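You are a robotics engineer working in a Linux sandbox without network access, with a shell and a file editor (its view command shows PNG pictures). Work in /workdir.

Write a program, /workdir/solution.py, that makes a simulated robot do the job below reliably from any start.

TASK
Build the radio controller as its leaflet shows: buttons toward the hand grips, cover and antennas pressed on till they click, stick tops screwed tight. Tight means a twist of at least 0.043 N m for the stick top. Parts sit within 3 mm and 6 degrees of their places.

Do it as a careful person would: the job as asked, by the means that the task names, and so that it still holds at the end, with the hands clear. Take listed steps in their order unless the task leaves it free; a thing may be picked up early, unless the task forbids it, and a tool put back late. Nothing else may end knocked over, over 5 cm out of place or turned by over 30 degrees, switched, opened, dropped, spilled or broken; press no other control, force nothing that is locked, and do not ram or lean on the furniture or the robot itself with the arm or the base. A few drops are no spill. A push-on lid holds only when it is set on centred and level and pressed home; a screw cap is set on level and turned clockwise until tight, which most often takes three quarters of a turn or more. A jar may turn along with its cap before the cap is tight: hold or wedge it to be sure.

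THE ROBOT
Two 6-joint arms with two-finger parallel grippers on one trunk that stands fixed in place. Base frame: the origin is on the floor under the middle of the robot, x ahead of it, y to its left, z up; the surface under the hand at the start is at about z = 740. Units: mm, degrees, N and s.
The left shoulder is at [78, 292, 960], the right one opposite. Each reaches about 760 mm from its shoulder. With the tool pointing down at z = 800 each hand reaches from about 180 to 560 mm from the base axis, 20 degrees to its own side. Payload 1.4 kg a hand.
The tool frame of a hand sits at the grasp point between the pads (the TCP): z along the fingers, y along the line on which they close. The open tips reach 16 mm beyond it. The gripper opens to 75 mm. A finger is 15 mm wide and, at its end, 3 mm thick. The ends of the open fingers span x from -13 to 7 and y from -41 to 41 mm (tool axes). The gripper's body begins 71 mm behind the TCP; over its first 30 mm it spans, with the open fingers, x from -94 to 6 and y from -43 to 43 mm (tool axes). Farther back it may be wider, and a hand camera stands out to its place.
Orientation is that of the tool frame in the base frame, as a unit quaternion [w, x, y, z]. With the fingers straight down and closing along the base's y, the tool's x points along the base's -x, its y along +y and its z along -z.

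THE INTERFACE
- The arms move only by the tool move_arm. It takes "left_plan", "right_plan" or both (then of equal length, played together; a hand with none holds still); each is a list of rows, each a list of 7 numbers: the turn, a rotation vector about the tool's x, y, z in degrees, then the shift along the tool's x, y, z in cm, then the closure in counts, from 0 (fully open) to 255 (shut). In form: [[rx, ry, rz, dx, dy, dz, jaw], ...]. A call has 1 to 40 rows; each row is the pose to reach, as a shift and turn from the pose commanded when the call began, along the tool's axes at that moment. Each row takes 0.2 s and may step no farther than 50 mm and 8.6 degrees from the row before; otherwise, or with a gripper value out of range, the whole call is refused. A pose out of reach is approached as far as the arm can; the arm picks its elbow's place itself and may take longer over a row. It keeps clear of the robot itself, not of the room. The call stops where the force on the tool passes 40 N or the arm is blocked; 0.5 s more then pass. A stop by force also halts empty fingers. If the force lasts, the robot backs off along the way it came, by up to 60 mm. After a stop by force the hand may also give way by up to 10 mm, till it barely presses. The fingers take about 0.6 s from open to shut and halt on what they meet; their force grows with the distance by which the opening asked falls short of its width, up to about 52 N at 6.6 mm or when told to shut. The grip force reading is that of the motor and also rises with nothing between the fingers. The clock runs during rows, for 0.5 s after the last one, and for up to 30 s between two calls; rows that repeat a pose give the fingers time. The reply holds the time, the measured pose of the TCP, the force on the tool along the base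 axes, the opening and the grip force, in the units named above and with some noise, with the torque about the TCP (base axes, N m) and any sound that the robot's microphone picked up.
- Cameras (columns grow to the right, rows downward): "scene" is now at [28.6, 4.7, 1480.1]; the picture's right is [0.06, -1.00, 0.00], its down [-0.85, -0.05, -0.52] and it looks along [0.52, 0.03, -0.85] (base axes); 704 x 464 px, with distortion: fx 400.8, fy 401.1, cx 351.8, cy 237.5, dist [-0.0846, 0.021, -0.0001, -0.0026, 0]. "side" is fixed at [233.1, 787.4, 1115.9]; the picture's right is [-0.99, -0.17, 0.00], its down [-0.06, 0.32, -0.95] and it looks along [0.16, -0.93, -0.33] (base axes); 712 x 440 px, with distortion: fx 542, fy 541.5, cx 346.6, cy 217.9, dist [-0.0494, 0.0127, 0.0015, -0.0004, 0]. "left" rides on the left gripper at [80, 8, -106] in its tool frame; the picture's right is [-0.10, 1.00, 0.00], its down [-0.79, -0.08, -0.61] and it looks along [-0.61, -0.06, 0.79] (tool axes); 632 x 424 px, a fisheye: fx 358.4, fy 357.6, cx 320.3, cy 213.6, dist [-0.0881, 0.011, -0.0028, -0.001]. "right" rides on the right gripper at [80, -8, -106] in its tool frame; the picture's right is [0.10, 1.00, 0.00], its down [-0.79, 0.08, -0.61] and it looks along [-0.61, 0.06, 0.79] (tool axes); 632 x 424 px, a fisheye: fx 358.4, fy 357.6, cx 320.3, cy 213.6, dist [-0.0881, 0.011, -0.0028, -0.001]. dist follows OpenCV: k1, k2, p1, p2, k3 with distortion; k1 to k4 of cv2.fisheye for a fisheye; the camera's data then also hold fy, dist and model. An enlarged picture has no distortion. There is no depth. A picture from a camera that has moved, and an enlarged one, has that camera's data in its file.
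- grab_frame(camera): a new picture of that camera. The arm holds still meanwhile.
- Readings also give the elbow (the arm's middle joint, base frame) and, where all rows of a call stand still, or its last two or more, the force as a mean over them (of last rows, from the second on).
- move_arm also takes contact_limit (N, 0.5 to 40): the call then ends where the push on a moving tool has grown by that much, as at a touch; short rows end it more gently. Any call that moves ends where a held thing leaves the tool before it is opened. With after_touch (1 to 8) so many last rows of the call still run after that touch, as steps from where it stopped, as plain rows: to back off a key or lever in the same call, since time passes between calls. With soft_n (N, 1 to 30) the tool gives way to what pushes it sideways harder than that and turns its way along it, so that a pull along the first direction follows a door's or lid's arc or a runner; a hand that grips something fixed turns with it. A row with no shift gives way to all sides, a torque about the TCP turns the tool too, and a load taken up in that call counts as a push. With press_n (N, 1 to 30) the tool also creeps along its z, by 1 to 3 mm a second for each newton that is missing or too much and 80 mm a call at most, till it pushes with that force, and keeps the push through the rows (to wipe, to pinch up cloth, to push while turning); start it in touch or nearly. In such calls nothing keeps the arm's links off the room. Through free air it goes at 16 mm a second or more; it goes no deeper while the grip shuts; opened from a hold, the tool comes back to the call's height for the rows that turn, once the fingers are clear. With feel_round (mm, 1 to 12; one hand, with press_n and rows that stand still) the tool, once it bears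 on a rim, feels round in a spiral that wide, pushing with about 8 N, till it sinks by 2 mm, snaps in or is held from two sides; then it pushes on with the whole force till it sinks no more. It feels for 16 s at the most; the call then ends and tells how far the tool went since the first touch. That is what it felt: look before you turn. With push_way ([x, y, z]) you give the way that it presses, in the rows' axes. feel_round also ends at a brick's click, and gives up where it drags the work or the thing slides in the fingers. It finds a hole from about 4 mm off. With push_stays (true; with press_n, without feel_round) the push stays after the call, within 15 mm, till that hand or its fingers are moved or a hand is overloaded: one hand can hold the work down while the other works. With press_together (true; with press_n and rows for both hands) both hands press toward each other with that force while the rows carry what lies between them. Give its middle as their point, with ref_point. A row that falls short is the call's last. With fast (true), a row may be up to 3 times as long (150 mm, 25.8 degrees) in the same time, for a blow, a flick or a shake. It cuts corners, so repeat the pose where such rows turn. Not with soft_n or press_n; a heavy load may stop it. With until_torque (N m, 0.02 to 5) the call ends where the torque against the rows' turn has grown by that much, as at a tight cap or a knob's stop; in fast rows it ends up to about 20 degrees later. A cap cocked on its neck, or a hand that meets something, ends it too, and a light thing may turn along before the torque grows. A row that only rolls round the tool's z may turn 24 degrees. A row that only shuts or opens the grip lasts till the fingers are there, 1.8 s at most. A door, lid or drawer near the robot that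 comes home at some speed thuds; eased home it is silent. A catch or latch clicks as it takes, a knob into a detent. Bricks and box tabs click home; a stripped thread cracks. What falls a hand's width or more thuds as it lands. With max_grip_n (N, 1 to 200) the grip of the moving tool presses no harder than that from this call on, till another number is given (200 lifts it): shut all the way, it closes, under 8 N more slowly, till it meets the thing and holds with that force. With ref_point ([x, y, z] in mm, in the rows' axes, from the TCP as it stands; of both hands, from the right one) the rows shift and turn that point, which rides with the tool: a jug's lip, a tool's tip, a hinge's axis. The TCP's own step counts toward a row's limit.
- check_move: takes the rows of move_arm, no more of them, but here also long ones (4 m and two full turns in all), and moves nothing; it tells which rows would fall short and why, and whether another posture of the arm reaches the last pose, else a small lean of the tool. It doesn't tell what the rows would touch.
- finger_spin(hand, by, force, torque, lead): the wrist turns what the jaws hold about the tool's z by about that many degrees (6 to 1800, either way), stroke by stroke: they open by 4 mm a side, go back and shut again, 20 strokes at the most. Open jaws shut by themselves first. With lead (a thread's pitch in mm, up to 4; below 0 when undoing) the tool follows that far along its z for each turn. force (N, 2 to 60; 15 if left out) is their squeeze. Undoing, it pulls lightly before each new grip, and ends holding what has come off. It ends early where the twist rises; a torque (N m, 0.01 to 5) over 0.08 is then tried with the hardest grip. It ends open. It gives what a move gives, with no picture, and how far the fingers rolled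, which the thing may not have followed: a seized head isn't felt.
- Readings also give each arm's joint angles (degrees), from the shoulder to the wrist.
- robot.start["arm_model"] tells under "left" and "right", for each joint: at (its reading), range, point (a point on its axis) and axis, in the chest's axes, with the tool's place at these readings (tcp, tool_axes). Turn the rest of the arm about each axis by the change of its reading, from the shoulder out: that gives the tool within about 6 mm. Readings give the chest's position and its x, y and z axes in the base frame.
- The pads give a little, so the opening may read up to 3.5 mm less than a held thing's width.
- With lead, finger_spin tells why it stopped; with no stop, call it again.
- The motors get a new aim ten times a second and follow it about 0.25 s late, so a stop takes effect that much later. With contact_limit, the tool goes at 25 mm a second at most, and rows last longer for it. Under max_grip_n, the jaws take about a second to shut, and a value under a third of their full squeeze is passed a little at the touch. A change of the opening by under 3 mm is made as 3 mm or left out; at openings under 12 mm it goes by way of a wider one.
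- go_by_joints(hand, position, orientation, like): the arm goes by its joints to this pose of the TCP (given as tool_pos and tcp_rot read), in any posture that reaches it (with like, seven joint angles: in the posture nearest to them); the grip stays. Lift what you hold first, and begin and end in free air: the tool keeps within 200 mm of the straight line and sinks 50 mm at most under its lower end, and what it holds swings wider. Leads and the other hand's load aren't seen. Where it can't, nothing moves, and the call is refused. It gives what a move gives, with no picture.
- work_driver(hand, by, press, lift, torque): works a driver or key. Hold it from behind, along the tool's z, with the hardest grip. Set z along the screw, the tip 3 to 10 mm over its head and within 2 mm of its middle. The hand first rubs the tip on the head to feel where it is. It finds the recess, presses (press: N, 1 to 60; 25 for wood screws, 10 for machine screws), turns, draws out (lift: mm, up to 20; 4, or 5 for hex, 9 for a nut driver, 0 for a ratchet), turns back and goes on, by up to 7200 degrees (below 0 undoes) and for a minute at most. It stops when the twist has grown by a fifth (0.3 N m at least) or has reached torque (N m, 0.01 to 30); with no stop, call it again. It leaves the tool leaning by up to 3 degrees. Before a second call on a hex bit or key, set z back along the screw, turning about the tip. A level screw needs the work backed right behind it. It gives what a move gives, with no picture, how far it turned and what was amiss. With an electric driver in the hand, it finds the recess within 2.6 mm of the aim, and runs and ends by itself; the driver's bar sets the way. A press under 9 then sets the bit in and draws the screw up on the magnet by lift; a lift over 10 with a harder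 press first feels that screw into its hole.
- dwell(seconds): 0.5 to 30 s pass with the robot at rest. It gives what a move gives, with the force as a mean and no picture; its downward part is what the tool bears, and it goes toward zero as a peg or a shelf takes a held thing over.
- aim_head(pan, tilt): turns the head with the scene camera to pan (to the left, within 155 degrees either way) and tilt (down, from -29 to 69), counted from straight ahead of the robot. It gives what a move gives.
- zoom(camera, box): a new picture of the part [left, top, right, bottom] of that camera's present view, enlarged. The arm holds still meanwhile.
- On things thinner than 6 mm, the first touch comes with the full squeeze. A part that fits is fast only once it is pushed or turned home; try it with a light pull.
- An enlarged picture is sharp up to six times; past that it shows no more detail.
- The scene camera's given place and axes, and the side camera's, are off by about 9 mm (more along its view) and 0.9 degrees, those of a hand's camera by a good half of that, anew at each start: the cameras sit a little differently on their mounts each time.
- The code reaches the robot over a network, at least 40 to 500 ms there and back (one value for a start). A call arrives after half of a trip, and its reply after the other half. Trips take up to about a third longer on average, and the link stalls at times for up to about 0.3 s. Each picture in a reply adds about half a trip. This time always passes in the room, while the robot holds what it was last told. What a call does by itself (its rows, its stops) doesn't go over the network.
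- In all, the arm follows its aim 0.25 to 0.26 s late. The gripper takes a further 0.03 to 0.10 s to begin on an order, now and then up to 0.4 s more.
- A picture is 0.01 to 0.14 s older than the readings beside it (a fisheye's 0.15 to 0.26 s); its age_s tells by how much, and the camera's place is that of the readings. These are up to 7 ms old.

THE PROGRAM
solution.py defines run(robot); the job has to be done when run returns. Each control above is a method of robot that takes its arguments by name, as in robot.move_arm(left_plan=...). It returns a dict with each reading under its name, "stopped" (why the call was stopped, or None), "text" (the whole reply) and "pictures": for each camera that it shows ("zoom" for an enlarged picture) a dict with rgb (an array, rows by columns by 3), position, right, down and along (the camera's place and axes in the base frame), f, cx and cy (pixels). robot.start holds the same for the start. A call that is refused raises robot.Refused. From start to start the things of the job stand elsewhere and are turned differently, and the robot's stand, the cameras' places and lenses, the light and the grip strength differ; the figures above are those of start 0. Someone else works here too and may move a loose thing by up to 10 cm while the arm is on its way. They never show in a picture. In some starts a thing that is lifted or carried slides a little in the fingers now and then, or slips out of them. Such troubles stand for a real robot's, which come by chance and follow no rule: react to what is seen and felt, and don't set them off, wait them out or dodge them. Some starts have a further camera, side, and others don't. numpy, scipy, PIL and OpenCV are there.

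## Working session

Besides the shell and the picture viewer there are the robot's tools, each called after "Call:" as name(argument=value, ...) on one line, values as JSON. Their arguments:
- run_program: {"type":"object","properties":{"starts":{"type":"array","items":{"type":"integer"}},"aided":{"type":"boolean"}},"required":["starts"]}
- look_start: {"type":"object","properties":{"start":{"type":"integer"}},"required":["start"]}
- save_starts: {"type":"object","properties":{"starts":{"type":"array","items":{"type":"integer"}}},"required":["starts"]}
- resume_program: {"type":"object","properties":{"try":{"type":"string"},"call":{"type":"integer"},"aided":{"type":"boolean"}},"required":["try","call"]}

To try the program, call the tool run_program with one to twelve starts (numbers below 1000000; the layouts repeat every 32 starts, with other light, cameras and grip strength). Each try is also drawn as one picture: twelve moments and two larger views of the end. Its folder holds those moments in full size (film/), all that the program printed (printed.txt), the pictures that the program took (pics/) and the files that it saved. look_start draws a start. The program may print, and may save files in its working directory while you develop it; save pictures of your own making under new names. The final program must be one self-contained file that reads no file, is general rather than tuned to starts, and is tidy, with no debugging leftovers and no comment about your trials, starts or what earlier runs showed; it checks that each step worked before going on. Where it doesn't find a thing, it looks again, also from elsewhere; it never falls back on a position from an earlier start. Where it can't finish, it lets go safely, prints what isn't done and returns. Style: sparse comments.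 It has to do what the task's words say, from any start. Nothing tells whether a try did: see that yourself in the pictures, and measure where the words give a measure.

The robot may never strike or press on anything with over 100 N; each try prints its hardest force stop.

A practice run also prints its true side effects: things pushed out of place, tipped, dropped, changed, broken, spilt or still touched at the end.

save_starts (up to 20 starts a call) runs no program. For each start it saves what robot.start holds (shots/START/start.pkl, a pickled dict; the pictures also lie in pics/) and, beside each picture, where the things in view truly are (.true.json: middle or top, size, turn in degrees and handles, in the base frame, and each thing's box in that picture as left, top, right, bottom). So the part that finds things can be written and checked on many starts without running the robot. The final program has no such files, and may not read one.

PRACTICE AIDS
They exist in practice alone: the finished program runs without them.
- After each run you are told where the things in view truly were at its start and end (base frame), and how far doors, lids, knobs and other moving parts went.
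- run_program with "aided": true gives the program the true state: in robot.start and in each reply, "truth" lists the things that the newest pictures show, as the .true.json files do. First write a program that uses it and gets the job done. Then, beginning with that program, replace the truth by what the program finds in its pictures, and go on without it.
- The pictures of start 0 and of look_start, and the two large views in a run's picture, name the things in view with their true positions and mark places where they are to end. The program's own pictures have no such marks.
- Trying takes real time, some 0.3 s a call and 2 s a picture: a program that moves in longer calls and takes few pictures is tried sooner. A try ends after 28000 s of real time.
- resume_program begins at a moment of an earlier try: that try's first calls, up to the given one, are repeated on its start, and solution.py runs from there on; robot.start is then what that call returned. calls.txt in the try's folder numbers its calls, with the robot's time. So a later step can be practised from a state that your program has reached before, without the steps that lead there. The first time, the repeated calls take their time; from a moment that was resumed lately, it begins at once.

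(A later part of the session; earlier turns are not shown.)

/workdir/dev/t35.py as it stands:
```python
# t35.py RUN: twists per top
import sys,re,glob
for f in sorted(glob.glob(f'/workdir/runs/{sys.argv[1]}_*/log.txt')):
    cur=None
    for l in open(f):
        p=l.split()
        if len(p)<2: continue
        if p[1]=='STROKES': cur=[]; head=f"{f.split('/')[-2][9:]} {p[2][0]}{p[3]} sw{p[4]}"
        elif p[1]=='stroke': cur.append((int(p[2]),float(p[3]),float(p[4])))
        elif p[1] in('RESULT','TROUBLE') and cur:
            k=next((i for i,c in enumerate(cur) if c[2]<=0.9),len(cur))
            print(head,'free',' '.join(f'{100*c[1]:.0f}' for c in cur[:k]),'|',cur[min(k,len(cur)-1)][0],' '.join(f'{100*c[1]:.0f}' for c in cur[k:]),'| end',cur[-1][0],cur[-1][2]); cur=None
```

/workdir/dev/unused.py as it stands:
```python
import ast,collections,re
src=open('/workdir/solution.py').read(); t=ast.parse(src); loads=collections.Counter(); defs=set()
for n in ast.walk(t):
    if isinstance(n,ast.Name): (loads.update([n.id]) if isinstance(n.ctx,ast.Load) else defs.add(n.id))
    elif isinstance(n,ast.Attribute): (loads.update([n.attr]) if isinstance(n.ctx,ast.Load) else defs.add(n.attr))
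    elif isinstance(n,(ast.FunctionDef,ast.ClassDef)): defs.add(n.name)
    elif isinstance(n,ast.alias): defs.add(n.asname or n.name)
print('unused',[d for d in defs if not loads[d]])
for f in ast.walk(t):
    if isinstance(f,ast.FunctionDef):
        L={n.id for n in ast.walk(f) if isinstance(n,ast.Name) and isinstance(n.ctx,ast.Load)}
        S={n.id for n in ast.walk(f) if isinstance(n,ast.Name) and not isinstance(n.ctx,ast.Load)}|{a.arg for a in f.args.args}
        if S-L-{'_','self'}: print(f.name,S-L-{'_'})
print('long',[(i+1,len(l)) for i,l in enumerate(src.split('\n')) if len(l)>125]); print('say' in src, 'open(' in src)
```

Call:
run_program(starts=[220,237,242,252,253,255,258,268,283,284,315,347])

```text
start 220: the program ran to its end; ended at 1085 s after 664 calls; force stops 0; side effects: none; picture: runs/029_start220/film.png
truly, at the start (base frame, mm): controller shell middle [348.0, -142.0, 752.0], turned -94.0 degrees; red stick gimbal middle [435.0, 82.0, 762.0], turned 160.0 degrees; blue stick gimbal middle [305.0, 0.0, 762.0], turned -27.0 degrees; yellow controller battery middle [182.0, -448.0, 750.0], turned -112.0 degrees; orange radio module middle [467.0, -274.0, 753.0], turned -68.0 degrees; stick top middle [204.0, -401.0, 749.0], turned -84.0 degrees; stick top middle [263.0, -252.0, 749.0], turned -17.0 degrees; white face cover middle [215.0, -115.0, 747.0], turned -102.0 degrees; black rod antenna middle [255.0, -325.0, 790.0], turned -81.0 degrees; black rod antenna middle [263.0, -378.0, 790.0], turned -81.0 degrees; antenna peg strip middle [259.0, -351.0, 748.0], turned -81.0 degrees; radio controller leaflet middle [639.0, -92.0, 873.0], turned -78.0 degrees; brass thumb nut middle [488.0, 260.0, 746.0],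 turned -90.0 degrees; brass thumb nut middle [553.0, 260.0, 746.0], turned -90.0 degrees
truly, at the end (base frame, mm): controller shell middle [347.0, -141.0, 752.0], turned -95.0 degrees; red stick gimbal middle [354.0, -95.0, 767.0], turned 84.0 degrees; blue stick gimbal middle [346.0, -187.0, 767.0], turned -96.0 degrees; orange radio module middle [392.0, -145.0, 758.0], turned -95.0 degrees; stick top middle [346.0, -187.0, 790.0], turned 19.0 degrees; stick top middle [354.0, -95.0, 790.0], turned -78.0 degrees; white face cover middle [350.0, -141.0, 763.0], turned -95.0 degrees; black rod antenna middle [388.0, -198.0, 798.0], turned -171.0 degrees; black rod antenna middle [397.0, -91.0, 798.0], turned -66.0 degrees; antenna peg strip middle [259.0, -351.0, 748.0], turned -81.0 degrees; brass thumb nut middle [488.0, 260.0, 746.0], turned -90.0 degrees; orange cell grid middle [498.0, 385.0, 744.0], turned -90.0 degrees; brass thumb nut middle [553.0, 260.0, 746.0], turned -90.0 degrees; blue contact board middle [608.0, 385.0, 744.0], turned -90.0 degrees; red dust cap middle [628.0, 260.0, 747.0], turned -90.0 degrees; pack case middle [548.0, 535.0, 793.0], turned -90.0 degrees
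The controller is built.

start 237: the program ran to its end; ended at 1173 s after 756 calls; force stops 0; side effects: none; picture: runs/029_start237/film.png
truly, at the start (base frame, mm): controller shell middle [364.0, -300.0, 752.0], turned -91.0 degrees; red stick gimbal middle [266.0, -166.0, 762.0], turned 176.0 degrees; blue stick gimbal middle [372.0, -96.0, 762.0], turned 28.0 degrees; yellow controller battery middle [288.0, -65.0, 750.0], turned -20.0 degrees; orange radio module middle [214.0, -446.0, 753.0], turned -32.0 degrees; stick top middle [208.0, -540.0, 749.0], turned -110.0 degrees; stick top middle [303.0, -612.0, 749.0], turned -132.0 degrees; white face cover middle [215.0, -313.0, 747.0], turned 107.0 degrees; black rod antenna middle [286.0, -490.0, 790.0], turned -87.0 degrees; black rod antenna middle [289.0, -544.0, 790.0], turned -87.0 degrees; antenna peg strip middle [287.0, -517.0, 748.0], turned -87.0 degrees; brass thumb nut middle [488.0, 110.0, 746.0], turned -90.0 degrees; radio controller leaflet middle [596.0, -399.0, 873.0], turned -84.0 degrees; brass thumb nut middle [553.0, 110.0, 746.0], turned -90.0 degrees; orange cell grid middle [498.0, 235.0, 744.0], turned -90.0 degrees; red dust cap middle [628.0, 110.0, 747.0], turned -90.0 degrees
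truly, at the end (base frame, mm): controller shell middle [362.0, -300.0, 752.0], turned -91.0 degrees; red stick gimbal middle [366.0, -254.0, 767.0], turned 88.0 degrees; blue stick gimbal middle [364.0, -346.0, 767.0], turned -92.0 degrees; yellow controller battery middle [365.0, -300.0, 755.0], turned -91.0 degrees; orange radio module middle [408.0, -301.0, 758.0], turned -91.0 degrees; stick top middle [364.0, -346.0, 790.0], turned 113.0 degrees; stick top middle [366.0, -254.0, 790.0], turned -26.0 degrees; white face cover middle [365.0, -300.0, 763.0], turned -91.0 degrees; black rod antenna middle [409.0, -247.0, 798.0], turned -72.0 degrees; black rod antenna middle [407.0, -355.0, 798.0], turned 33.0 degrees; antenna peg strip middle [287.0, -517.0, 748.0], turned -87.0 degrees; orange cell grid middle [498.0, 235.0, 744.0], turned -90.0 degrees; brass thumb nut middle [488.0, 110.0, 746.0], turned -90.0 degrees; radio controller leaflet middle [596.0, -399.0, 873.0], turned -84.0 degrees; pack case middle [548.0, 385.0, 793.0], turned -90.0 degrees; brass thumb nut middle [553.0, 110.0, 746.0], turned -90.0 degrees
The controller is built.

start 242: the program ran to its end; ended at 1281 s after 663 calls; force stops 0; side effects: none; picture: runs/029_start242/film.png
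truly, at the start (base frame, mm): controller shell middle [477.0, 91.0, 752.0], turned 170.0 degrees; red stick gimbal middle [407.0, 344.0, 762.0], turned -51.0 degrees; blue stick gimbal middle [353.0, 194.0, 762.0], turned 153.0 degrees; yellow controller battery middle [374.0, -91.0, 750.0], turned 40.0 degrees; orange radio module middle [661.0, -57.0, 753.0], turned -165.0 degrees; stick top middle [564.0, -62.0, 749.0], turned 76.0 degrees; stick top middle [540.0, -236.0, 749.0], turned -47.0 degrees; white face cover middle [246.0, 41.0, 747.0], turned 141.0 degrees; black rod antenna middle [530.0, -108.0, 790.0], turned -73.0 degrees; black rod antenna middle [546.0, -160.0, 790.0], turned -73.0 degrees; antenna peg strip middle [538.0, -134.0, 748.0], turned -73.0 degrees; radio controller leaflet middle [677.0, 235.0, 873.0], turned -36.0 degrees; brass thumb nut middle [232.0, 458.0, 746.0], turned -45.0 degrees
truly, at the end (base frame, mm): controller shell middle [476.0, 92.0, 752.0], turned 168.0 degrees; red stick gimbal middle [520.0, 79.0, 767.0], turned -103.0 degrees; blue stick gimbal middle [430.0, 98.0, 767.0], turned 77.0 degrees; yellow controller battery middle [476.0, 89.0, 755.0], turned 168.0 degrees; orange radio module middle [467.0, 47.0, 758.0], turned 168.0 degrees; stick top middle [520.0, 79.0, 790.0], turned -166.0 degrees; stick top middle [430.0, 98.0, 790.0], turned -47.0 degrees; white face cover middle [475.0, 89.0, 763.0], turned 168.0 degrees; black rod antenna middle [519.0, 36.0, 798.0], turned -44.0 degrees; black rod antenna middle [414.0, 58.0, 798.0], turned -88.0 degrees; brass thumb nut middle [232.0, 458.0, 746.0], turned -45.0 degrees; brass thumb nut middle [278.0, 504.0, 746.0], turned -45.0 degrees; red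 dust cap middle [331.0, 557.0, 747.0], turned -45.0 degrees; orange cell grid middle [151.0, 554.0, 744.0], turned -45.0 degrees; blue contact board middle [228.0, 631.0, 744.0], turned -45.0 degrees; antenna peg strip middle [538.0, -134.0, 748.0], turned -73.0 degrees
radio module: things have been moved
The controller is built.

start 252: the program ran to its end; ended at 1442 s after 735 calls; force stops 0; side effects: none; picture: runs/029_start252/film.png
truly, at the start (base frame, mm): controller shell middle [348.0, -142.0, 752.0], turned -94.0 degrees; red stick gimbal middle [435.0, 82.0, 762.0], turned 160.0 degrees; blue stick gimbal middle [305.0, 0.0, 762.0], turned -27.0 degrees; yellow controller battery middle [182.0, -448.0, 750.0], turned -112.0 degrees; orange radio module middle [467.0, -274.0, 753.0], turned -68.0 degrees; stick top middle [204.0, -401.0, 749.0], turned -84.0 degrees; stick top middle [263.0, -252.0, 749.0], turned -17.0 degrees; white face cover middle [215.0, -115.0, 747.0], turned -102.0 degrees; black rod antenna middle [255.0, -325.0, 790.0], turned -81.0 degrees; black rod antenna middle [263.0, -378.0, 790.0], turned -81.0 degrees; antenna peg strip middle [259.0, -351.0, 748.0], turned -81.0 degrees; radio controller leaflet middle [639.0, -92.0, 873.0], turned -78.0 degrees; brass thumb nut middle [488.0, 260.0, 746.0], turned -90.0 degrees
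truly, at the end (base frame, mm): controller shell middle [348.0, -141.0, 752.0], turned -94.0 degrees; red stick gimbal middle [354.0, -96.0, 767.0], turned -96.0 degrees; blue stick gimbal middle [347.0, -188.0, 767.0], turned 84.0 degrees; yellow controller battery middle [351.0, -142.0, 755.0], turned -95.0 degrees; orange radio module middle [393.0, -145.0, 758.0], turned -94.0 degrees; stick top middle [347.0, -188.0, 790.0], turned 50.0 degrees; stick top middle [354.0, -96.0, 790.0], turned -93.0 degrees; white face cover middle [351.0, -142.0, 763.0], turned -94.0 degrees; black rod antenna middle [389.0, -199.0, 798.0], turned -21.0 degrees; black rod antenna middle [398.0, -91.0, 798.0], turned -52.0 degrees; antenna peg strip middle [259.0, -351.0, 748.0], turned -81.0 degrees; brass thumb nut middle [488.0, 260.0, 746.0], turned -90.0 degrees; orange cell grid middle [498.0, 385.0, 744.0], turned -90.0 degrees; brass thumb nut middle [553.0, 260.0, 746.0], turned -90.0 degrees; blue contact board middle [608.0, 385.0, 744.0], turned -90.0 degrees; red dust cap middle [628.0, 260.0, 747.0], turned -90.0 degrees
The controller is built.

start 253: the program ran to its end; ended at 1261 s after 650 calls; force stops 0; side effects: none; picture: runs/029_start253/film.png
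truly, at the start (base frame, mm): controller shell middle [488.0, 35.0, 752.0], turned -22.0 degrees; red stick gimbal middle [437.0, 216.0, 762.0], turned -103.0 degrees; blue stick gimbal middle [384.0, 272.0, 762.0], turned 158.0 degrees; yellow controller battery middle [482.0, -138.0, 750.0], turned -119.0 degrees; orange radio module middle [571.0, -154.0, 753.0], turned -44.0 degrees; stick top middle [645.0, -186.0, 749.0], turned 122.0 degrees; stick top middle [522.0, -264.0, 749.0], turned 123.0 degrees; white face cover middle [354.0, -41.0, 747.0], turned 146.0 degrees; black rod antenna middle [671.0, -9.0, 790.0], turned -63.0 degrees; black rod antenna middle [695.0, -57.0, 790.0], turned -63.0 degrees; brass thumb nut middle [267.0, 423.0, 746.0], turned -45.0 degrees; radio controller leaflet middle [663.0, 216.0, 873.0], turned -44.0 degrees; brass thumb nut middle [313.0, 469.0, 746.0], turned -45.0 degrees; red dust cap middle [366.0, 522.0, 747.0], turned -45.0 degrees
truly, at the end (base frame, mm): controller shell middle [485.0, 37.0, 752.0], turned -25.0 degrees; red stick gimbal middle [444.0, 58.0, 767.0], turned -115.0 degrees; blue stick gimbal middle [528.0, 20.0, 767.0], turned 154.0 degrees; yellow controller battery middle [487.0, 40.0, 755.0], turned -25.0 degrees; orange radio module middle [504.0, 78.0, 758.0], turned -25.0 degrees; stick top middle [444.0, 58.0, 790.0], turned 135.0 degrees; stick top middle [528.0, 20.0, 790.0], turned -166.0 degrees; white face cover middle [486.0, 39.0, 763.0], turned -25.0 degrees; black rod antenna middle [456.0, 101.0, 798.0], turned -63.0 degrees; black rod antenna middle [554.0, 56.0, 798.0], turned -93.0 degrees; brass thumb nut middle [267.0, 423.0, 746.0], turned -45.0 degrees; brass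 thumb nut middle [313.0, 469.0, 746.0], turned -45.0 degrees; red dust cap middle [366.0, 522.0, 747.0], turned -45.0 degrees; orange cell grid middle [186.0, 518.0, 744.0], turned -45.0 degrees; blue contact board middle [264.0, 596.0, 744.0], turned -45.0 degrees; grey pack lid middle [327.0, 660.0, 748.0], turned -45.0 degrees
The controller is built.

start 255: the program ran to its end; ended at 1089 s after 588 calls; force stops 0; side effects: none; picture: runs/029_start255/film.png
truly, at the start (base frame, mm): controller shell middle [471.0, -177.0, 752.0], turned 98.0 degrees; red stick gimbal middle [300.0, -49.0, 762.0], turned 8.0 degrees; blue stick gimbal middle [447.0, 36.0, 762.0], turned -70.0 degrees; yellow controller battery middle [295.0, -336.0, 750.0], turned -42.0 degrees; orange radio module middle [235.0, -236.0, 753.0], turned 105.0 degrees; stick top middle [238.0, -57.0, 749.0], turned 84.0 degrees; stick top middle [427.0, -455.0, 749.0], turned 142.0 degrees; white face cover middle [324.0, -209.0, 747.0], turned 91.0 degrees; black rod antenna middle [444.0, -326.0, 790.0], turned -121.0 degrees; black rod antenna middle [417.0, -372.0, 790.0], turned -121.0 degrees; antenna peg strip middle [430.0, -349.0, 748.0], turned -121.0 degrees; radio controller leaflet middle [688.0, -89.0, 873.0], turned -94.0 degrees; brass thumb nut middle [538.0, 260.0, 746.0], turned -90.0 degrees
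truly, at the end (base frame, mm): controller shell middle [471.0, -177.0, 752.0], turned 97.0 degrees; red stick gimbal middle [474.0, -223.0, 767.0], turned 6.0 degrees; blue stick gimbal middle [462.0, -131.0, 767.0], turned 6.0 degrees; yellow controller battery middle [468.0, -177.0, 755.0], turned -83.0 degrees; orange radio module middle [426.0, -183.0, 758.0], turned -83.0 degrees; stick top middle [462.0, -131.0, 790.0], turned -81.0 degrees; stick top middle [474.0, -223.0, 790.0], turned -155.0 degrees; white face cover middle [468.0, -177.0, 763.0], turned 97.0 degrees; black rod antenna middle [432.0, -236.0, 798.0], turned 149.0 degrees; black rod antenna middle [418.0, -129.0, 798.0], turned -91.0 degrees; antenna peg strip middle [430.0, -349.0, 748.0], turned -121.0 degrees; brass thumb nut middle [538.0, 260.0, 746.0], turned -90.0 degrees; orange cell grid middle [548.0, 385.0, 744.0], turned -90.0 degrees; brass thumb nut middle [603.0, 260.0, 746.0], turned -90.0 degrees; blue contact board middle [658.0, 385.0, 744.0], turned -90.0 degrees
The controller is built.

start 258: the program ran to its end; ended at 1029 s after 605 calls; force stops 0; side effects: none; picture: runs/029_start258/film.png
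truly, at the start (base frame, mm): controller shell middle [382.0, 136.0, 752.0], turned -70.0 degrees; red stick gimbal middle [183.0, 129.0, 762.0], turned -53.0 degrees; blue stick gimbal middle [196.0, 225.0, 762.0], turned -28.0 degrees; yellow controller battery middle [415.0, -113.0, 750.0], turned -76.0 degrees; orange radio module middle [593.0, 85.0, 753.0], turned 123.0 degrees; stick top middle [414.0, -16.0, 749.0], turned 176.0 degrees; stick top middle [489.0, -62.0, 749.0], turned -64.0 degrees; white face cover middle [286.0, 30.0, 747.0], turned -48.0 degrees; black rod antenna middle [508.0, 64.0, 790.0], turned -45.0 degrees; black rod antenna middle [546.0, 26.0, 790.0], turned -45.0 degrees; radio controller leaflet middle [571.0, 346.0, 873.0], turned -35.0 degrees; antenna peg strip middle [527.0, 45.0, 748.0], turned -45.0 degrees; brass thumb nut middle [161.0, 529.0, 746.0], turned -45.0 degrees; brass thumb nut middle [207.0, 575.0, 746.0], turned -45.0 degrees
truly, at the end (base frame, mm): controller shell middle [383.0, 136.0, 752.0], turned -70.0 degrees; red stick gimbal middle [370.0, 180.0, 767.0], turned -71.0 degrees; blue stick gimbal middle [402.0, 94.0, 767.0], turned -71.0 degrees; yellow controller battery middle [386.0, 138.0, 755.0], turned -70.0 degrees; orange radio module middle [426.0, 152.0, 758.0], turned 110.0 degrees; stick top middle [370.0, 180.0, 790.0], turned -169.0 degrees; stick top middle [402.0, 94.0, 790.0], turned -33.0 degrees; white face cover middle [386.0, 137.0, 763.0], turned -70.0 degrees; black rod antenna middle [408.0, 203.0, 798.0], turned -30.0 degrees; black rod antenna middle [445.0, 101.0, 798.0], turned -1.0 degrees; brass thumb nut middle [161.0, 529.0, 746.0], turned -45.0 degrees; brass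 thumb nut middle [207.0, 575.0, 746.0], turned -45.0 degrees; radio controller leaflet middle [571.0, 346.0, 873.0], turned -35.0 degrees; red dust cap middle [260.0, 628.0, 747.0], turned -45.0 degrees; orange cell grid middle [80.0, 624.0, 744.0], turned -45.0 degrees; blue contact board middle [158.0, 702.0, 744.0], turned -45.0 degrees
The controller is built.

start 268: the program ran to its end; ended at 1231 s after 704 calls; force stops 0; side effects: none; picture: runs/029_start268/film.png
truly, at the start (base frame, mm): controller shell middle [491.0, 46.0, 752.0], turned -24.0 degrees; red stick gimbal middle [374.0, 340.0, 762.0], turned 1.0 degrees; blue stick gimbal middle [393.0, 230.0, 762.0], turned -84.0 degrees; yellow controller battery middle [703.0, 0.0, 750.0], turned 47.0 degrees; orange radio module middle [558.0, -212.0, 753.0], turned 114.0 degrees; stick top middle [318.0, 16.0, 749.0], turned 132.0 degrees; stick top middle [407.0, -49.0, 749.0], turned 171.0 degrees; white face cover middle [594.0, -141.0, 747.0], turned 141.0 degrees; black rod antenna middle [645.0, -27.0, 790.0], turned -44.0 degrees; black rod antenna middle [684.0, -64.0, 790.0], turned -44.0 degrees; brass thumb nut middle [302.0, 458.0, 746.0], turned -45.0 degrees; radio controller leaflet middle [680.0, 254.0, 873.0], turned -37.0 degrees; brass thumb nut middle [348.0, 504.0, 746.0], turned -45.0 degrees; red dust cap middle [401.0, 557.0, 747.0], turned -45.0 degrees; orange cell grid middle [221.0, 554.0, 744.0], turned -45.0 degrees; antenna peg strip middle [665.0, -46.0, 748.0], turned -44.0 degrees
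truly, at the end (base frame, mm): controller shell middle [492.0, 47.0, 752.0], turned -24.0 degrees; red stick gimbal middle [451.0, 69.0, 767.0], turned 155.0 degrees; blue stick gimbal middle [535.0, 31.0, 767.0], turned -115.0 degrees; yellow controller battery middle [493.0, 50.0, 755.0], turned -24.0 degrees; orange radio module middle [511.0, 89.0, 758.0], turned 156.0 degrees; stick top middle [535.0, 31.0, 790.0], turned -80.0 degrees; stick top middle [451.0, 69.0, 790.0], turned 139.0 degrees; white face cover middle [493.0, 50.0, 763.0], turned -24.0 degrees; black rod antenna middle [461.0, 111.0, 798.0], turned -14.0 degrees; black rod antenna middle [560.0, 67.0, 798.0], turned -149.0 degrees; brass thumb nut middle [302.0, 458.0, 746.0], turned -45.0 degrees; orange cell grid middle [221.0, 554.0, 744.0], turned -45.0 degrees; radio controller leaflet middle [680.0, 254.0, 873.0], turned -37.0 degrees
The controller is built.

start 283: the program ran to its end; ended at 1209 s after 657 calls; force stops 0; side effects: none; picture: runs/029_start283/film.png
truly, at the start (base frame, mm): controller shell middle [520.0, 20.0, 752.0], turned -92.0 degrees; red stick gimbal middle [416.0, 144.0, 762.0], turned 127.0 degrees; blue stick gimbal middle [355.0, 223.0, 762.0], turned 168.0 degrees; yellow controller battery middle [544.0, -171.0, 750.0], turned 96.0 degrees; orange radio module middle [304.0, 16.0, 753.0], turned -66.0 degrees; stick top middle [634.0, -110.0, 749.0], turned 46.0 degrees; stick top middle [545.0, -241.0, 749.0], turned 42.0 degrees; white face cover middle [416.0, -100.0, 747.0], turned -45.0 degrees; black rod antenna middle [696.0, -66.0, 790.0], turned -27.0 degrees; black rod antenna middle [744.0, -91.0, 790.0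], turned -27.0 degrees; brass thumb nut middle [303.0, 387.0, 746.0], turned -45.0 degrees; radio controller leaflet middle [630.0, 238.0, 873.0], turned -48.0 degrees; brass thumb nut middle [349.0, 433.0, 746.0], turned -45.0 degrees; orange cell grid middle [221.0, 483.0, 744.0], turned -45.0 degrees; red dust cap middle [402.0, 486.0, 747.0], turned -45.0 degrees
truly, at the end (base frame, mm): controller shell middle [516.0, 23.0, 752.0], turned -100.0 degrees; red stick gimbal middle [526.0, 68.0, 767.0], turned 170.0 degrees; blue stick gimbal middle [511.0, -23.0, 767.0], turned 79.0 degrees; yellow controller battery middle [519.0, 23.0, 755.0], turned 80.0 degrees; orange radio module middle [561.0, 16.0, 758.0], turned -100.0 degrees; stick top middle [526.0, 68.0, 790.0], turned 52.0 degrees; stick top middle [511.0, -23.0, 790.0], turned 94.0 degrees; white face cover middle [519.0, 23.0, 763.0], turned -100.0 degrees; black rod antenna middle [571.0, 68.0, 798.0], turned -27.0 degrees; black rod antenna middle [551.0, -38.0, 798.0], turned -87.0 degrees; brass thumb nut middle [303.0, 387.0, 746.0], turned -45.0 degrees; brass thumb nut middle [349.0, 433.0, 746.0], turned -45.0 degrees; orange cell grid middle [221.0, 483.0, 744.0], turned -45.0 degrees; red dust cap middle [402.0, 486.0, 747.0], turned -45.0 degrees; blue contact board middle [299.0, 561.0, 744.0], turned -45.0 degrees; radio controller leaflet middle [630.0, 238.0, 873.0], turned -48.0 degrees
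The controller is built.

start 284: the program ran to its end; ended at 1037 s after 659 calls; force stops 0; side effects: none; picture: runs/029_start284/film.png
truly, at the start (base frame, mm): controller shell middle [348.0, -142.0, 752.0], turned -94.0 degrees; red stick gimbal middle [435.0, 82.0, 762.0], turned 160.0 degrees; blue stick gimbal middle [305.0, 0.0, 762.0], turned -27.0 degrees; yellow controller battery middle [182.0, -448.0, 750.0], turned -112.0 degrees; orange radio module middle [467.0, -274.0, 753.0], turned -68.0 degrees; stick top middle [204.0, -401.0, 749.0], turned -84.0 degrees; stick top middle [263.0, -252.0, 749.0], turned -17.0 degrees; white face cover middle [215.0, -115.0, 747.0], turned -102.0 degrees; black rod antenna middle [255.0, -325.0, 790.0], turned -81.0 degrees; black rod antenna middle [263.0, -378.0, 790.0], turned -81.0 degrees; antenna peg strip middle [259.0, -351.0, 748.0], turned -81.0 degrees; radio controller leaflet middle [639.0, -92.0, 873.0], turned -78.0 degrees; brass thumb nut middle [488.0, 260.0, 746.0], turned -90.0 degrees
truly, at the end (base frame, mm): controller shell middle [348.0, -141.0, 752.0], turned -95.0 degrees; red stick gimbal middle [355.0, -96.0, 767.0], turned -96.0 degrees; blue stick gimbal middle [347.0, -187.0, 767.0], turned 174.0 degrees; yellow controller battery middle [351.0, -142.0, 755.0], turned -95.0 degrees; orange radio module middle [393.0, -145.0, 758.0], turned -95.0 degrees; stick top middle [347.0, -187.0, 790.0], turned 50.0 degrees; stick top middle [355.0, -96.0, 790.0], turned 78.0 degrees; white face cover middle [351.0, -141.0, 763.0], turned -95.0 degrees; black rod antenna middle [389.0, -199.0, 798.0], turned -171.0 degrees; black rod antenna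 middle [399.0, -92.0, 798.0], turned 146.0 degrees; antenna peg strip middle [259.0, -351.0, 748.0], turned -81.0 degrees; brass thumb nut middle [488.0, 260.0, 746.0], turned -90.0 degrees; orange cell grid middle [498.0, 385.0, 744.0], turned -90.0 degrees; brass thumb nut middle [553.0, 260.0, 746.0], turned -90.0 degrees; red dust cap middle [628.0, 260.0, 747.0], turned -90.0 degrees; blue contact board middle [608.0, 385.0, 744.0], turned -90.0 degrees
battery: right arm: out of reach
top of the red stick: things have been moved
top of the red stick: right arm: out of reach
top of the red stick: the top of the red stick is not home yet
The controller is built.

start 315: the program ran to its end; ended at 987 s after 632 calls; force stops 0; side effects: none; picture: runs/029_start315/film.png
truly, at the start (base frame, mm): controller shell middle [520.0, 20.0, 752.0], turned -92.0 degrees; red stick gimbal middle [416.0, 144.0, 762.0], turned 127.0 degrees; blue stick gimbal middle [355.0, 223.0, 762.0], turned 168.0 degrees; yellow controller battery middle [544.0, -171.0, 750.0], turned 96.0 degrees; orange radio module middle [304.0, 16.0, 753.0], turned -66.0 degrees; stick top middle [634.0, -110.0, 749.0], turned 46.0 degrees; stick top middle [545.0, -241.0, 749.0], turned 42.0 degrees; white face cover middle [416.0, -100.0, 747.0], turned -45.0 degrees; black rod antenna middle [696.0, -66.0, 790.0], turned -27.0 degrees; black rod antenna middle [744.0, -91.0, 790.0], turned -27.0 degrees; brass thumb nut middle [303.0, 387.0, 746.0], turned -45.0 degrees; radio controller leaflet middle [630.0, 238.0, 873.0], turned -48.0 degrees; brass thumb nut middle [349.0, 433.0, 746.0], turned -45.0 degrees; orange cell grid middle [221.0, 483.0, 744.0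], turned -45.0 degrees; red dust cap middle [402.0, 486.0, 747.0], turned -45.0 degrees
truly, at the end (base frame, mm): controller shell middle [516.0, 21.0, 752.0], turned -100.0 degrees; red stick gimbal middle [527.0, 66.0, 767.0], turned -100.0 degrees; blue stick gimbal middle [511.0, -25.0, 767.0], turned -101.0 degrees; yellow controller battery middle [519.0, 20.0, 755.0], turned 80.0 degrees; orange radio module middle [561.0, 13.0, 758.0], turned 80.0 degrees; stick top middle [527.0, 66.0, 790.0], turned 38.0 degrees; stick top middle [511.0, -25.0, 790.0], turned -130.0 degrees; white face cover middle [519.0, 20.0, 763.0], turned -100.0 degrees; black rod antenna middle [571.0, 66.0, 798.0], turned -43.0 degrees; black rod antenna middle [552.0, -40.0, 798.0], turned -87.0 degrees; brass thumb nut middle [303.0, 387.0, 746.0], turned -45.0 degrees; brass thumb nut middle [349.0, 433.0, 746.0], turned -45.0 degrees; orange cell grid middle [221.0, 483.0, 744.0], turned -45.0 degrees; red dust cap middle [402.0, 486.0, 747.0], turned -45.0 degrees; blue contact board middle [299.0, 561.0, 744.0], turned -45.0 degrees; grey pack lid middle [363.0, 624.0, 748.0], turned -45.0 degrees
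The controller is built.

start 347: the program ran to its end; ended at 1010 s after 633 calls; force stops 0; side effects: none; picture: runs/029_start347/film.png
truly, at the start (base frame, mm): controller shell middle [520.0, 20.0, 752.0], turned -92.0 degrees; red stick gimbal middle [416.0, 144.0, 762.0], turned 127.0 degrees; blue stick gimbal middle [355.0, 223.0, 762.0], turned 168.0 degrees; yellow controller battery middle [544.0, -171.0, 750.0], turned 96.0 degrees; orange radio module middle [304.0, 16.0, 753.0], turned -66.0 degrees; stick top middle [634.0, -110.0, 749.0], turned 46.0 degrees; stick top middle [545.0, -241.0, 749.0], turned 42.0 degrees; white face cover middle [416.0, -100.0, 747.0], turned -45.0 degrees; black rod antenna middle [696.0, -66.0, 790.0], turned -27.0 degrees; black rod antenna middle [744.0, -91.0, 790.0], turned -27.0 degrees; brass thumb nut middle [303.0, 387.0, 746.0], turned -45.0 degrees; radio controller leaflet middle [630.0, 238.0, 873.0], turned -48.0 degrees; brass thumb nut middle [349.0, 433.0, 746.0], turned -45.0 degrees; red dust cap middle [402.0, 486.0, 747.0], turned -45.0 degrees; orange cell grid middle [221.0, 483.0, 744.0], turned -45.0 degrees; blue contact board middle [299.0, 561.0, 744.0], turned -45.0 degrees
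truly, at the end (base frame, mm): controller shell middle [515.0, 26.0, 752.0], turned -103.0 degrees; red stick gimbal middle [528.0, 70.0, 767.0], turned -103.0 degrees; blue stick gimbal middle [508.0, -20.0, 767.0], turned 76.0 degrees; yellow controller battery middle [519.0, 25.0, 755.0], turned 77.0 degrees; orange radio module middle [560.0, 15.0, 758.0], turned 77.0 degrees; stick top middle [528.0, 70.0, 790.0], turned 50.0 degrees; stick top middle [508.0, -20.0, 790.0], turned -157.0 degrees; white face cover middle [518.0, 25.0, 763.0], turned -103.0 degrees; black rod antenna middle [572.0, 68.0, 798.0], turned -26.0 degrees; black rod antenna middle [548.0, -37.0, 798.0], turned -57.0 degrees; brass thumb nut middle [303.0, 387.0, 746.0], turned -45.0 degrees; brass thumb nut middle [349.0, 433.0, 746.0], turned -45.0 degrees; orange cell grid middle [221.0, 483.0, 744.0], turned -45.0 degrees; red dust cap middle [402.0, 486.0, 747.0], turned -45.0 degrees; blue contact board middle [299.0, 561.0, 744.0], turned -45.0 degrees; grey pack lid middle [363.0, 624.0, 748.0], turned -45.0 degrees
The controller is built.
```

```bash
cd /workdir/dev; ls; cat mk.sh; cat chk.sh; cat lg.sh; wc -l src/*; ls /workdir; ls /workdir/runs 2>/dev/null | tail -15
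```

```text
chk.sh
common.py
e1.py
e10.py
e11.py
e12.py
e13.py
e14.py
e2.py
e3.py
e4.py
e5.py
e6.py
e7.py
e8.py
e9.py
ed.py
fakeworld.py
fits.pkl
fits2.pkl
jt.py
lg.sh
lib.py
log.txt
mc.py
mk.sh
mock.py
mont.py
plot.py
pm.py
pmodels.py
replay.py
show.py
snap.py
sol_020.py
sol_023.py
sol_024.py
sol_025.py
src
synth.py
t1.py
t10.py
t11.py
t12.py
t13.py
t14.py
t15.py
t16.py
t17.py
t18.py
t19.py
t2.py
t20.py
t21.py
t22.py
t23.py
t24.py
t25.py
t26.py
t27.py
t28.py
t29.py
t3.py
t30.py
t31.py
t32.py
t33.py
t34.py
t35.py
t36.py
t37.py
t38.py
t39.py
t4.py
t40.py
t41.py
t42.py
t43.py
t44.py
t45.py
t46.py
t47.py
t48.py
t49.py
t5.py
t50.py
t51.py
t52.py
t53.py
t54.py
t55.py
t56.py
t57.py
t58.py
t59.py
t6.py
t60.py
t61.py
t62.py
t63.py
t64.py
t65.py
t66.py
t67.py
t68.py
t69.py
t7.py
t70.py
t71.py
t8.py
t9.py
tr.py
unused.py
vis.py
#!/bin/bash
# mk.sh [extra files]: concatenates the sources into solution.py; with no extras the say() lines are left out
cd /workdir/dev
if [ $# = 0 ]; then cat src/[a-w]_*.py | grep -v '^ *say(' > ../solution.py; else cat src/[a-w]_*.py "$@" > ../solution.py; fi
python3 -m py_compile ../solution.py && wc -l ../solution.py; rm -rf ../__pycache__
#!/bin/bash
# chk.sh RUN: snaps, odd notes and last twists of each try
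for d in /workdir/runs/$1_*; do echo "$(basename $d) snaps $(grep -c 'heard: snap' $d/log.txt) $(grep NOTE $d/log.txt | grep -v "heard: snap'\]" | cut -c1-120 | head -4)"; done
python /workdir/dev/t35.py $1 | sed 's/ free.*| \([0-9]* .*|\)/ \1/'
#!/bin/bash
# lg.sh RUN_startS a b [extra filter]
grep -v "as a mean\|\] match  " /workdir/runs/$1/log.txt | awk -F'[][]' -v a=$2 -v b=$3 '$2>=a && $2<=b' | grep -v "${4:-zzzz}" | sed 's/  */ /g; s/ 0\.[0-9]s$//' | cut -c1-170
   149 src/a_head.py
   135 src/b_shapes.py
   204 src/c_models.py
   209 src/d_vision.py
   168 src/e_belief.py
   112 src/f_world.py
   318 src/g_eyes.py
   144 src/h_space.py
   131 src/i_motion.py
   233 src/j_plan.py
   494 src/k_job.py
    48 src/x_exp.py
    38 src/x_log.py
    12 src/x_lose.py
     4 src/x_run.py
    41 src/x_sab.py
  2440 total
dev
pics
runs
shots
solution.py
start0
view
028_start250
028_start251
028_start281
029_start220
029_start237
029_start242
029_start252
029_start253
029_start255
029_start258
029_start268
029_start283
029_start284
029_start315
029_start347
```

```bash
cd /workdir/dev; ./mk.sh; python unused.py; cp ../solution.py sol_030.py; ./chk.sh 029
```

```text
2284 ../solution.py
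unused ['_']
long [(1401, 126), (1637, 129), (1780, 127)]
False False
029_start220 snaps 3 
029_start237 snaps 3 
029_start242 snaps 3 
029_start252 snaps 3 
029_start253 snaps 3 
029_start255 snaps 3 
029_start258 snaps 3 
029_start268 snaps 3 
029_start283 snaps 3 
029_start284 snaps 3 [122] NOTE move_arm ["right hand out of reach, approached as far as the arm can: row 1 (row 1: the arm would meet the ro
[123] NOTE move_arm ["right hand out of reach, approached as far as the arm can: row 3 (row 3: the arm would meet the ro
[291] NOTE move_arm ["right hand out of reach, approached as far as the arm can: row 2 (row 2: the arm would meet the ro
029_start315 snaps 3 
029_start347 snaps 3 [557] NOTE move_arm ['heard: snap', 'stopped in row 4 (right hand): the arm was blocked; the commanded pose is now the m
220 r0 sw210 1680 2 4 4 4 -1 5 2 14 14 10 | end 2355 -0.35
220 r0 sw210 1755 6 3 6 2 2 4 14 12 17 | end 2355 0.09
237 r0 sw210 1755 5 5 2 8 4 1 11 10 11 | end 2355 -0.19
237 r0 sw210 1680 2 -0 2 2 4 2 2 10 12 13 | end 2355 -0.37
242 l23 sw135 2025 3 5 12 12 13 | end 2325 0.3
242 l0 sw210 1890 1 3 -1 2 10 12 8 | end 2340 -0.16
252 r0 sw210 1470 2 2 2 4 3 5 1 2 0 3 10 11 7 8 9 9 7 10 8 10 8 12 10 | end 3120 -0.6
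252 r0 sw210 1470 2 4 4 8 4 5 5 1 3 5 8 10 7 10 12 | end 2520 -0.38
253 l0 sw210 1680 0 2 3 6 3 4 1 13 13 15 | end 2355 -0.45
253 l36 sw120 1995 4 3 5 18 16 | end 2295 0.37
255 r8 sw210 2100 -0 2 -0 10 11 15 | end 2475 0.28
255 r0 sw210 1890 4 2 5 2 6 10 8 10 | end 2415 0.1
258 l0 sw210 1680 -2 4 2 -0 3 -1 5 10 10 11 | end 2355 -0.28
258 l8 sw210 1890 -1 5 6 2 12 10 15 | end 2340 -0.1
268 l0 sw210 1470 4 2 3 2 5 1 4 2 -0 4 9 10 8 | end 2370 -0.78
268 l30 sw120 1920 3 6 2 5 14 12 10 | end 2370 0.3
283 l23 sw135 2025 6 5 18 17 | end 2250 0.3
283 r30 sw150 1950 5 4 4 15 14 18 | end 2325 0.3
284 l8 sw210 2100 2 16 17 | end 2250 0.3
284 r0 sw210 1470 5 4 2 -1 1 3 7 3 2 1 10 16 | end 2295 -0.52
315 l30 sw150 1950 -1 2 4 19 13 | end 2250 0.3
315 r30 sw150 2100 -0 10 14 16 | end 2325 0.3
347 l30 sw150 2100 3 14 14 15 | end 2325 0.43
347 r30 sw150 2100 5 19 16 | end 2250 0.51
```

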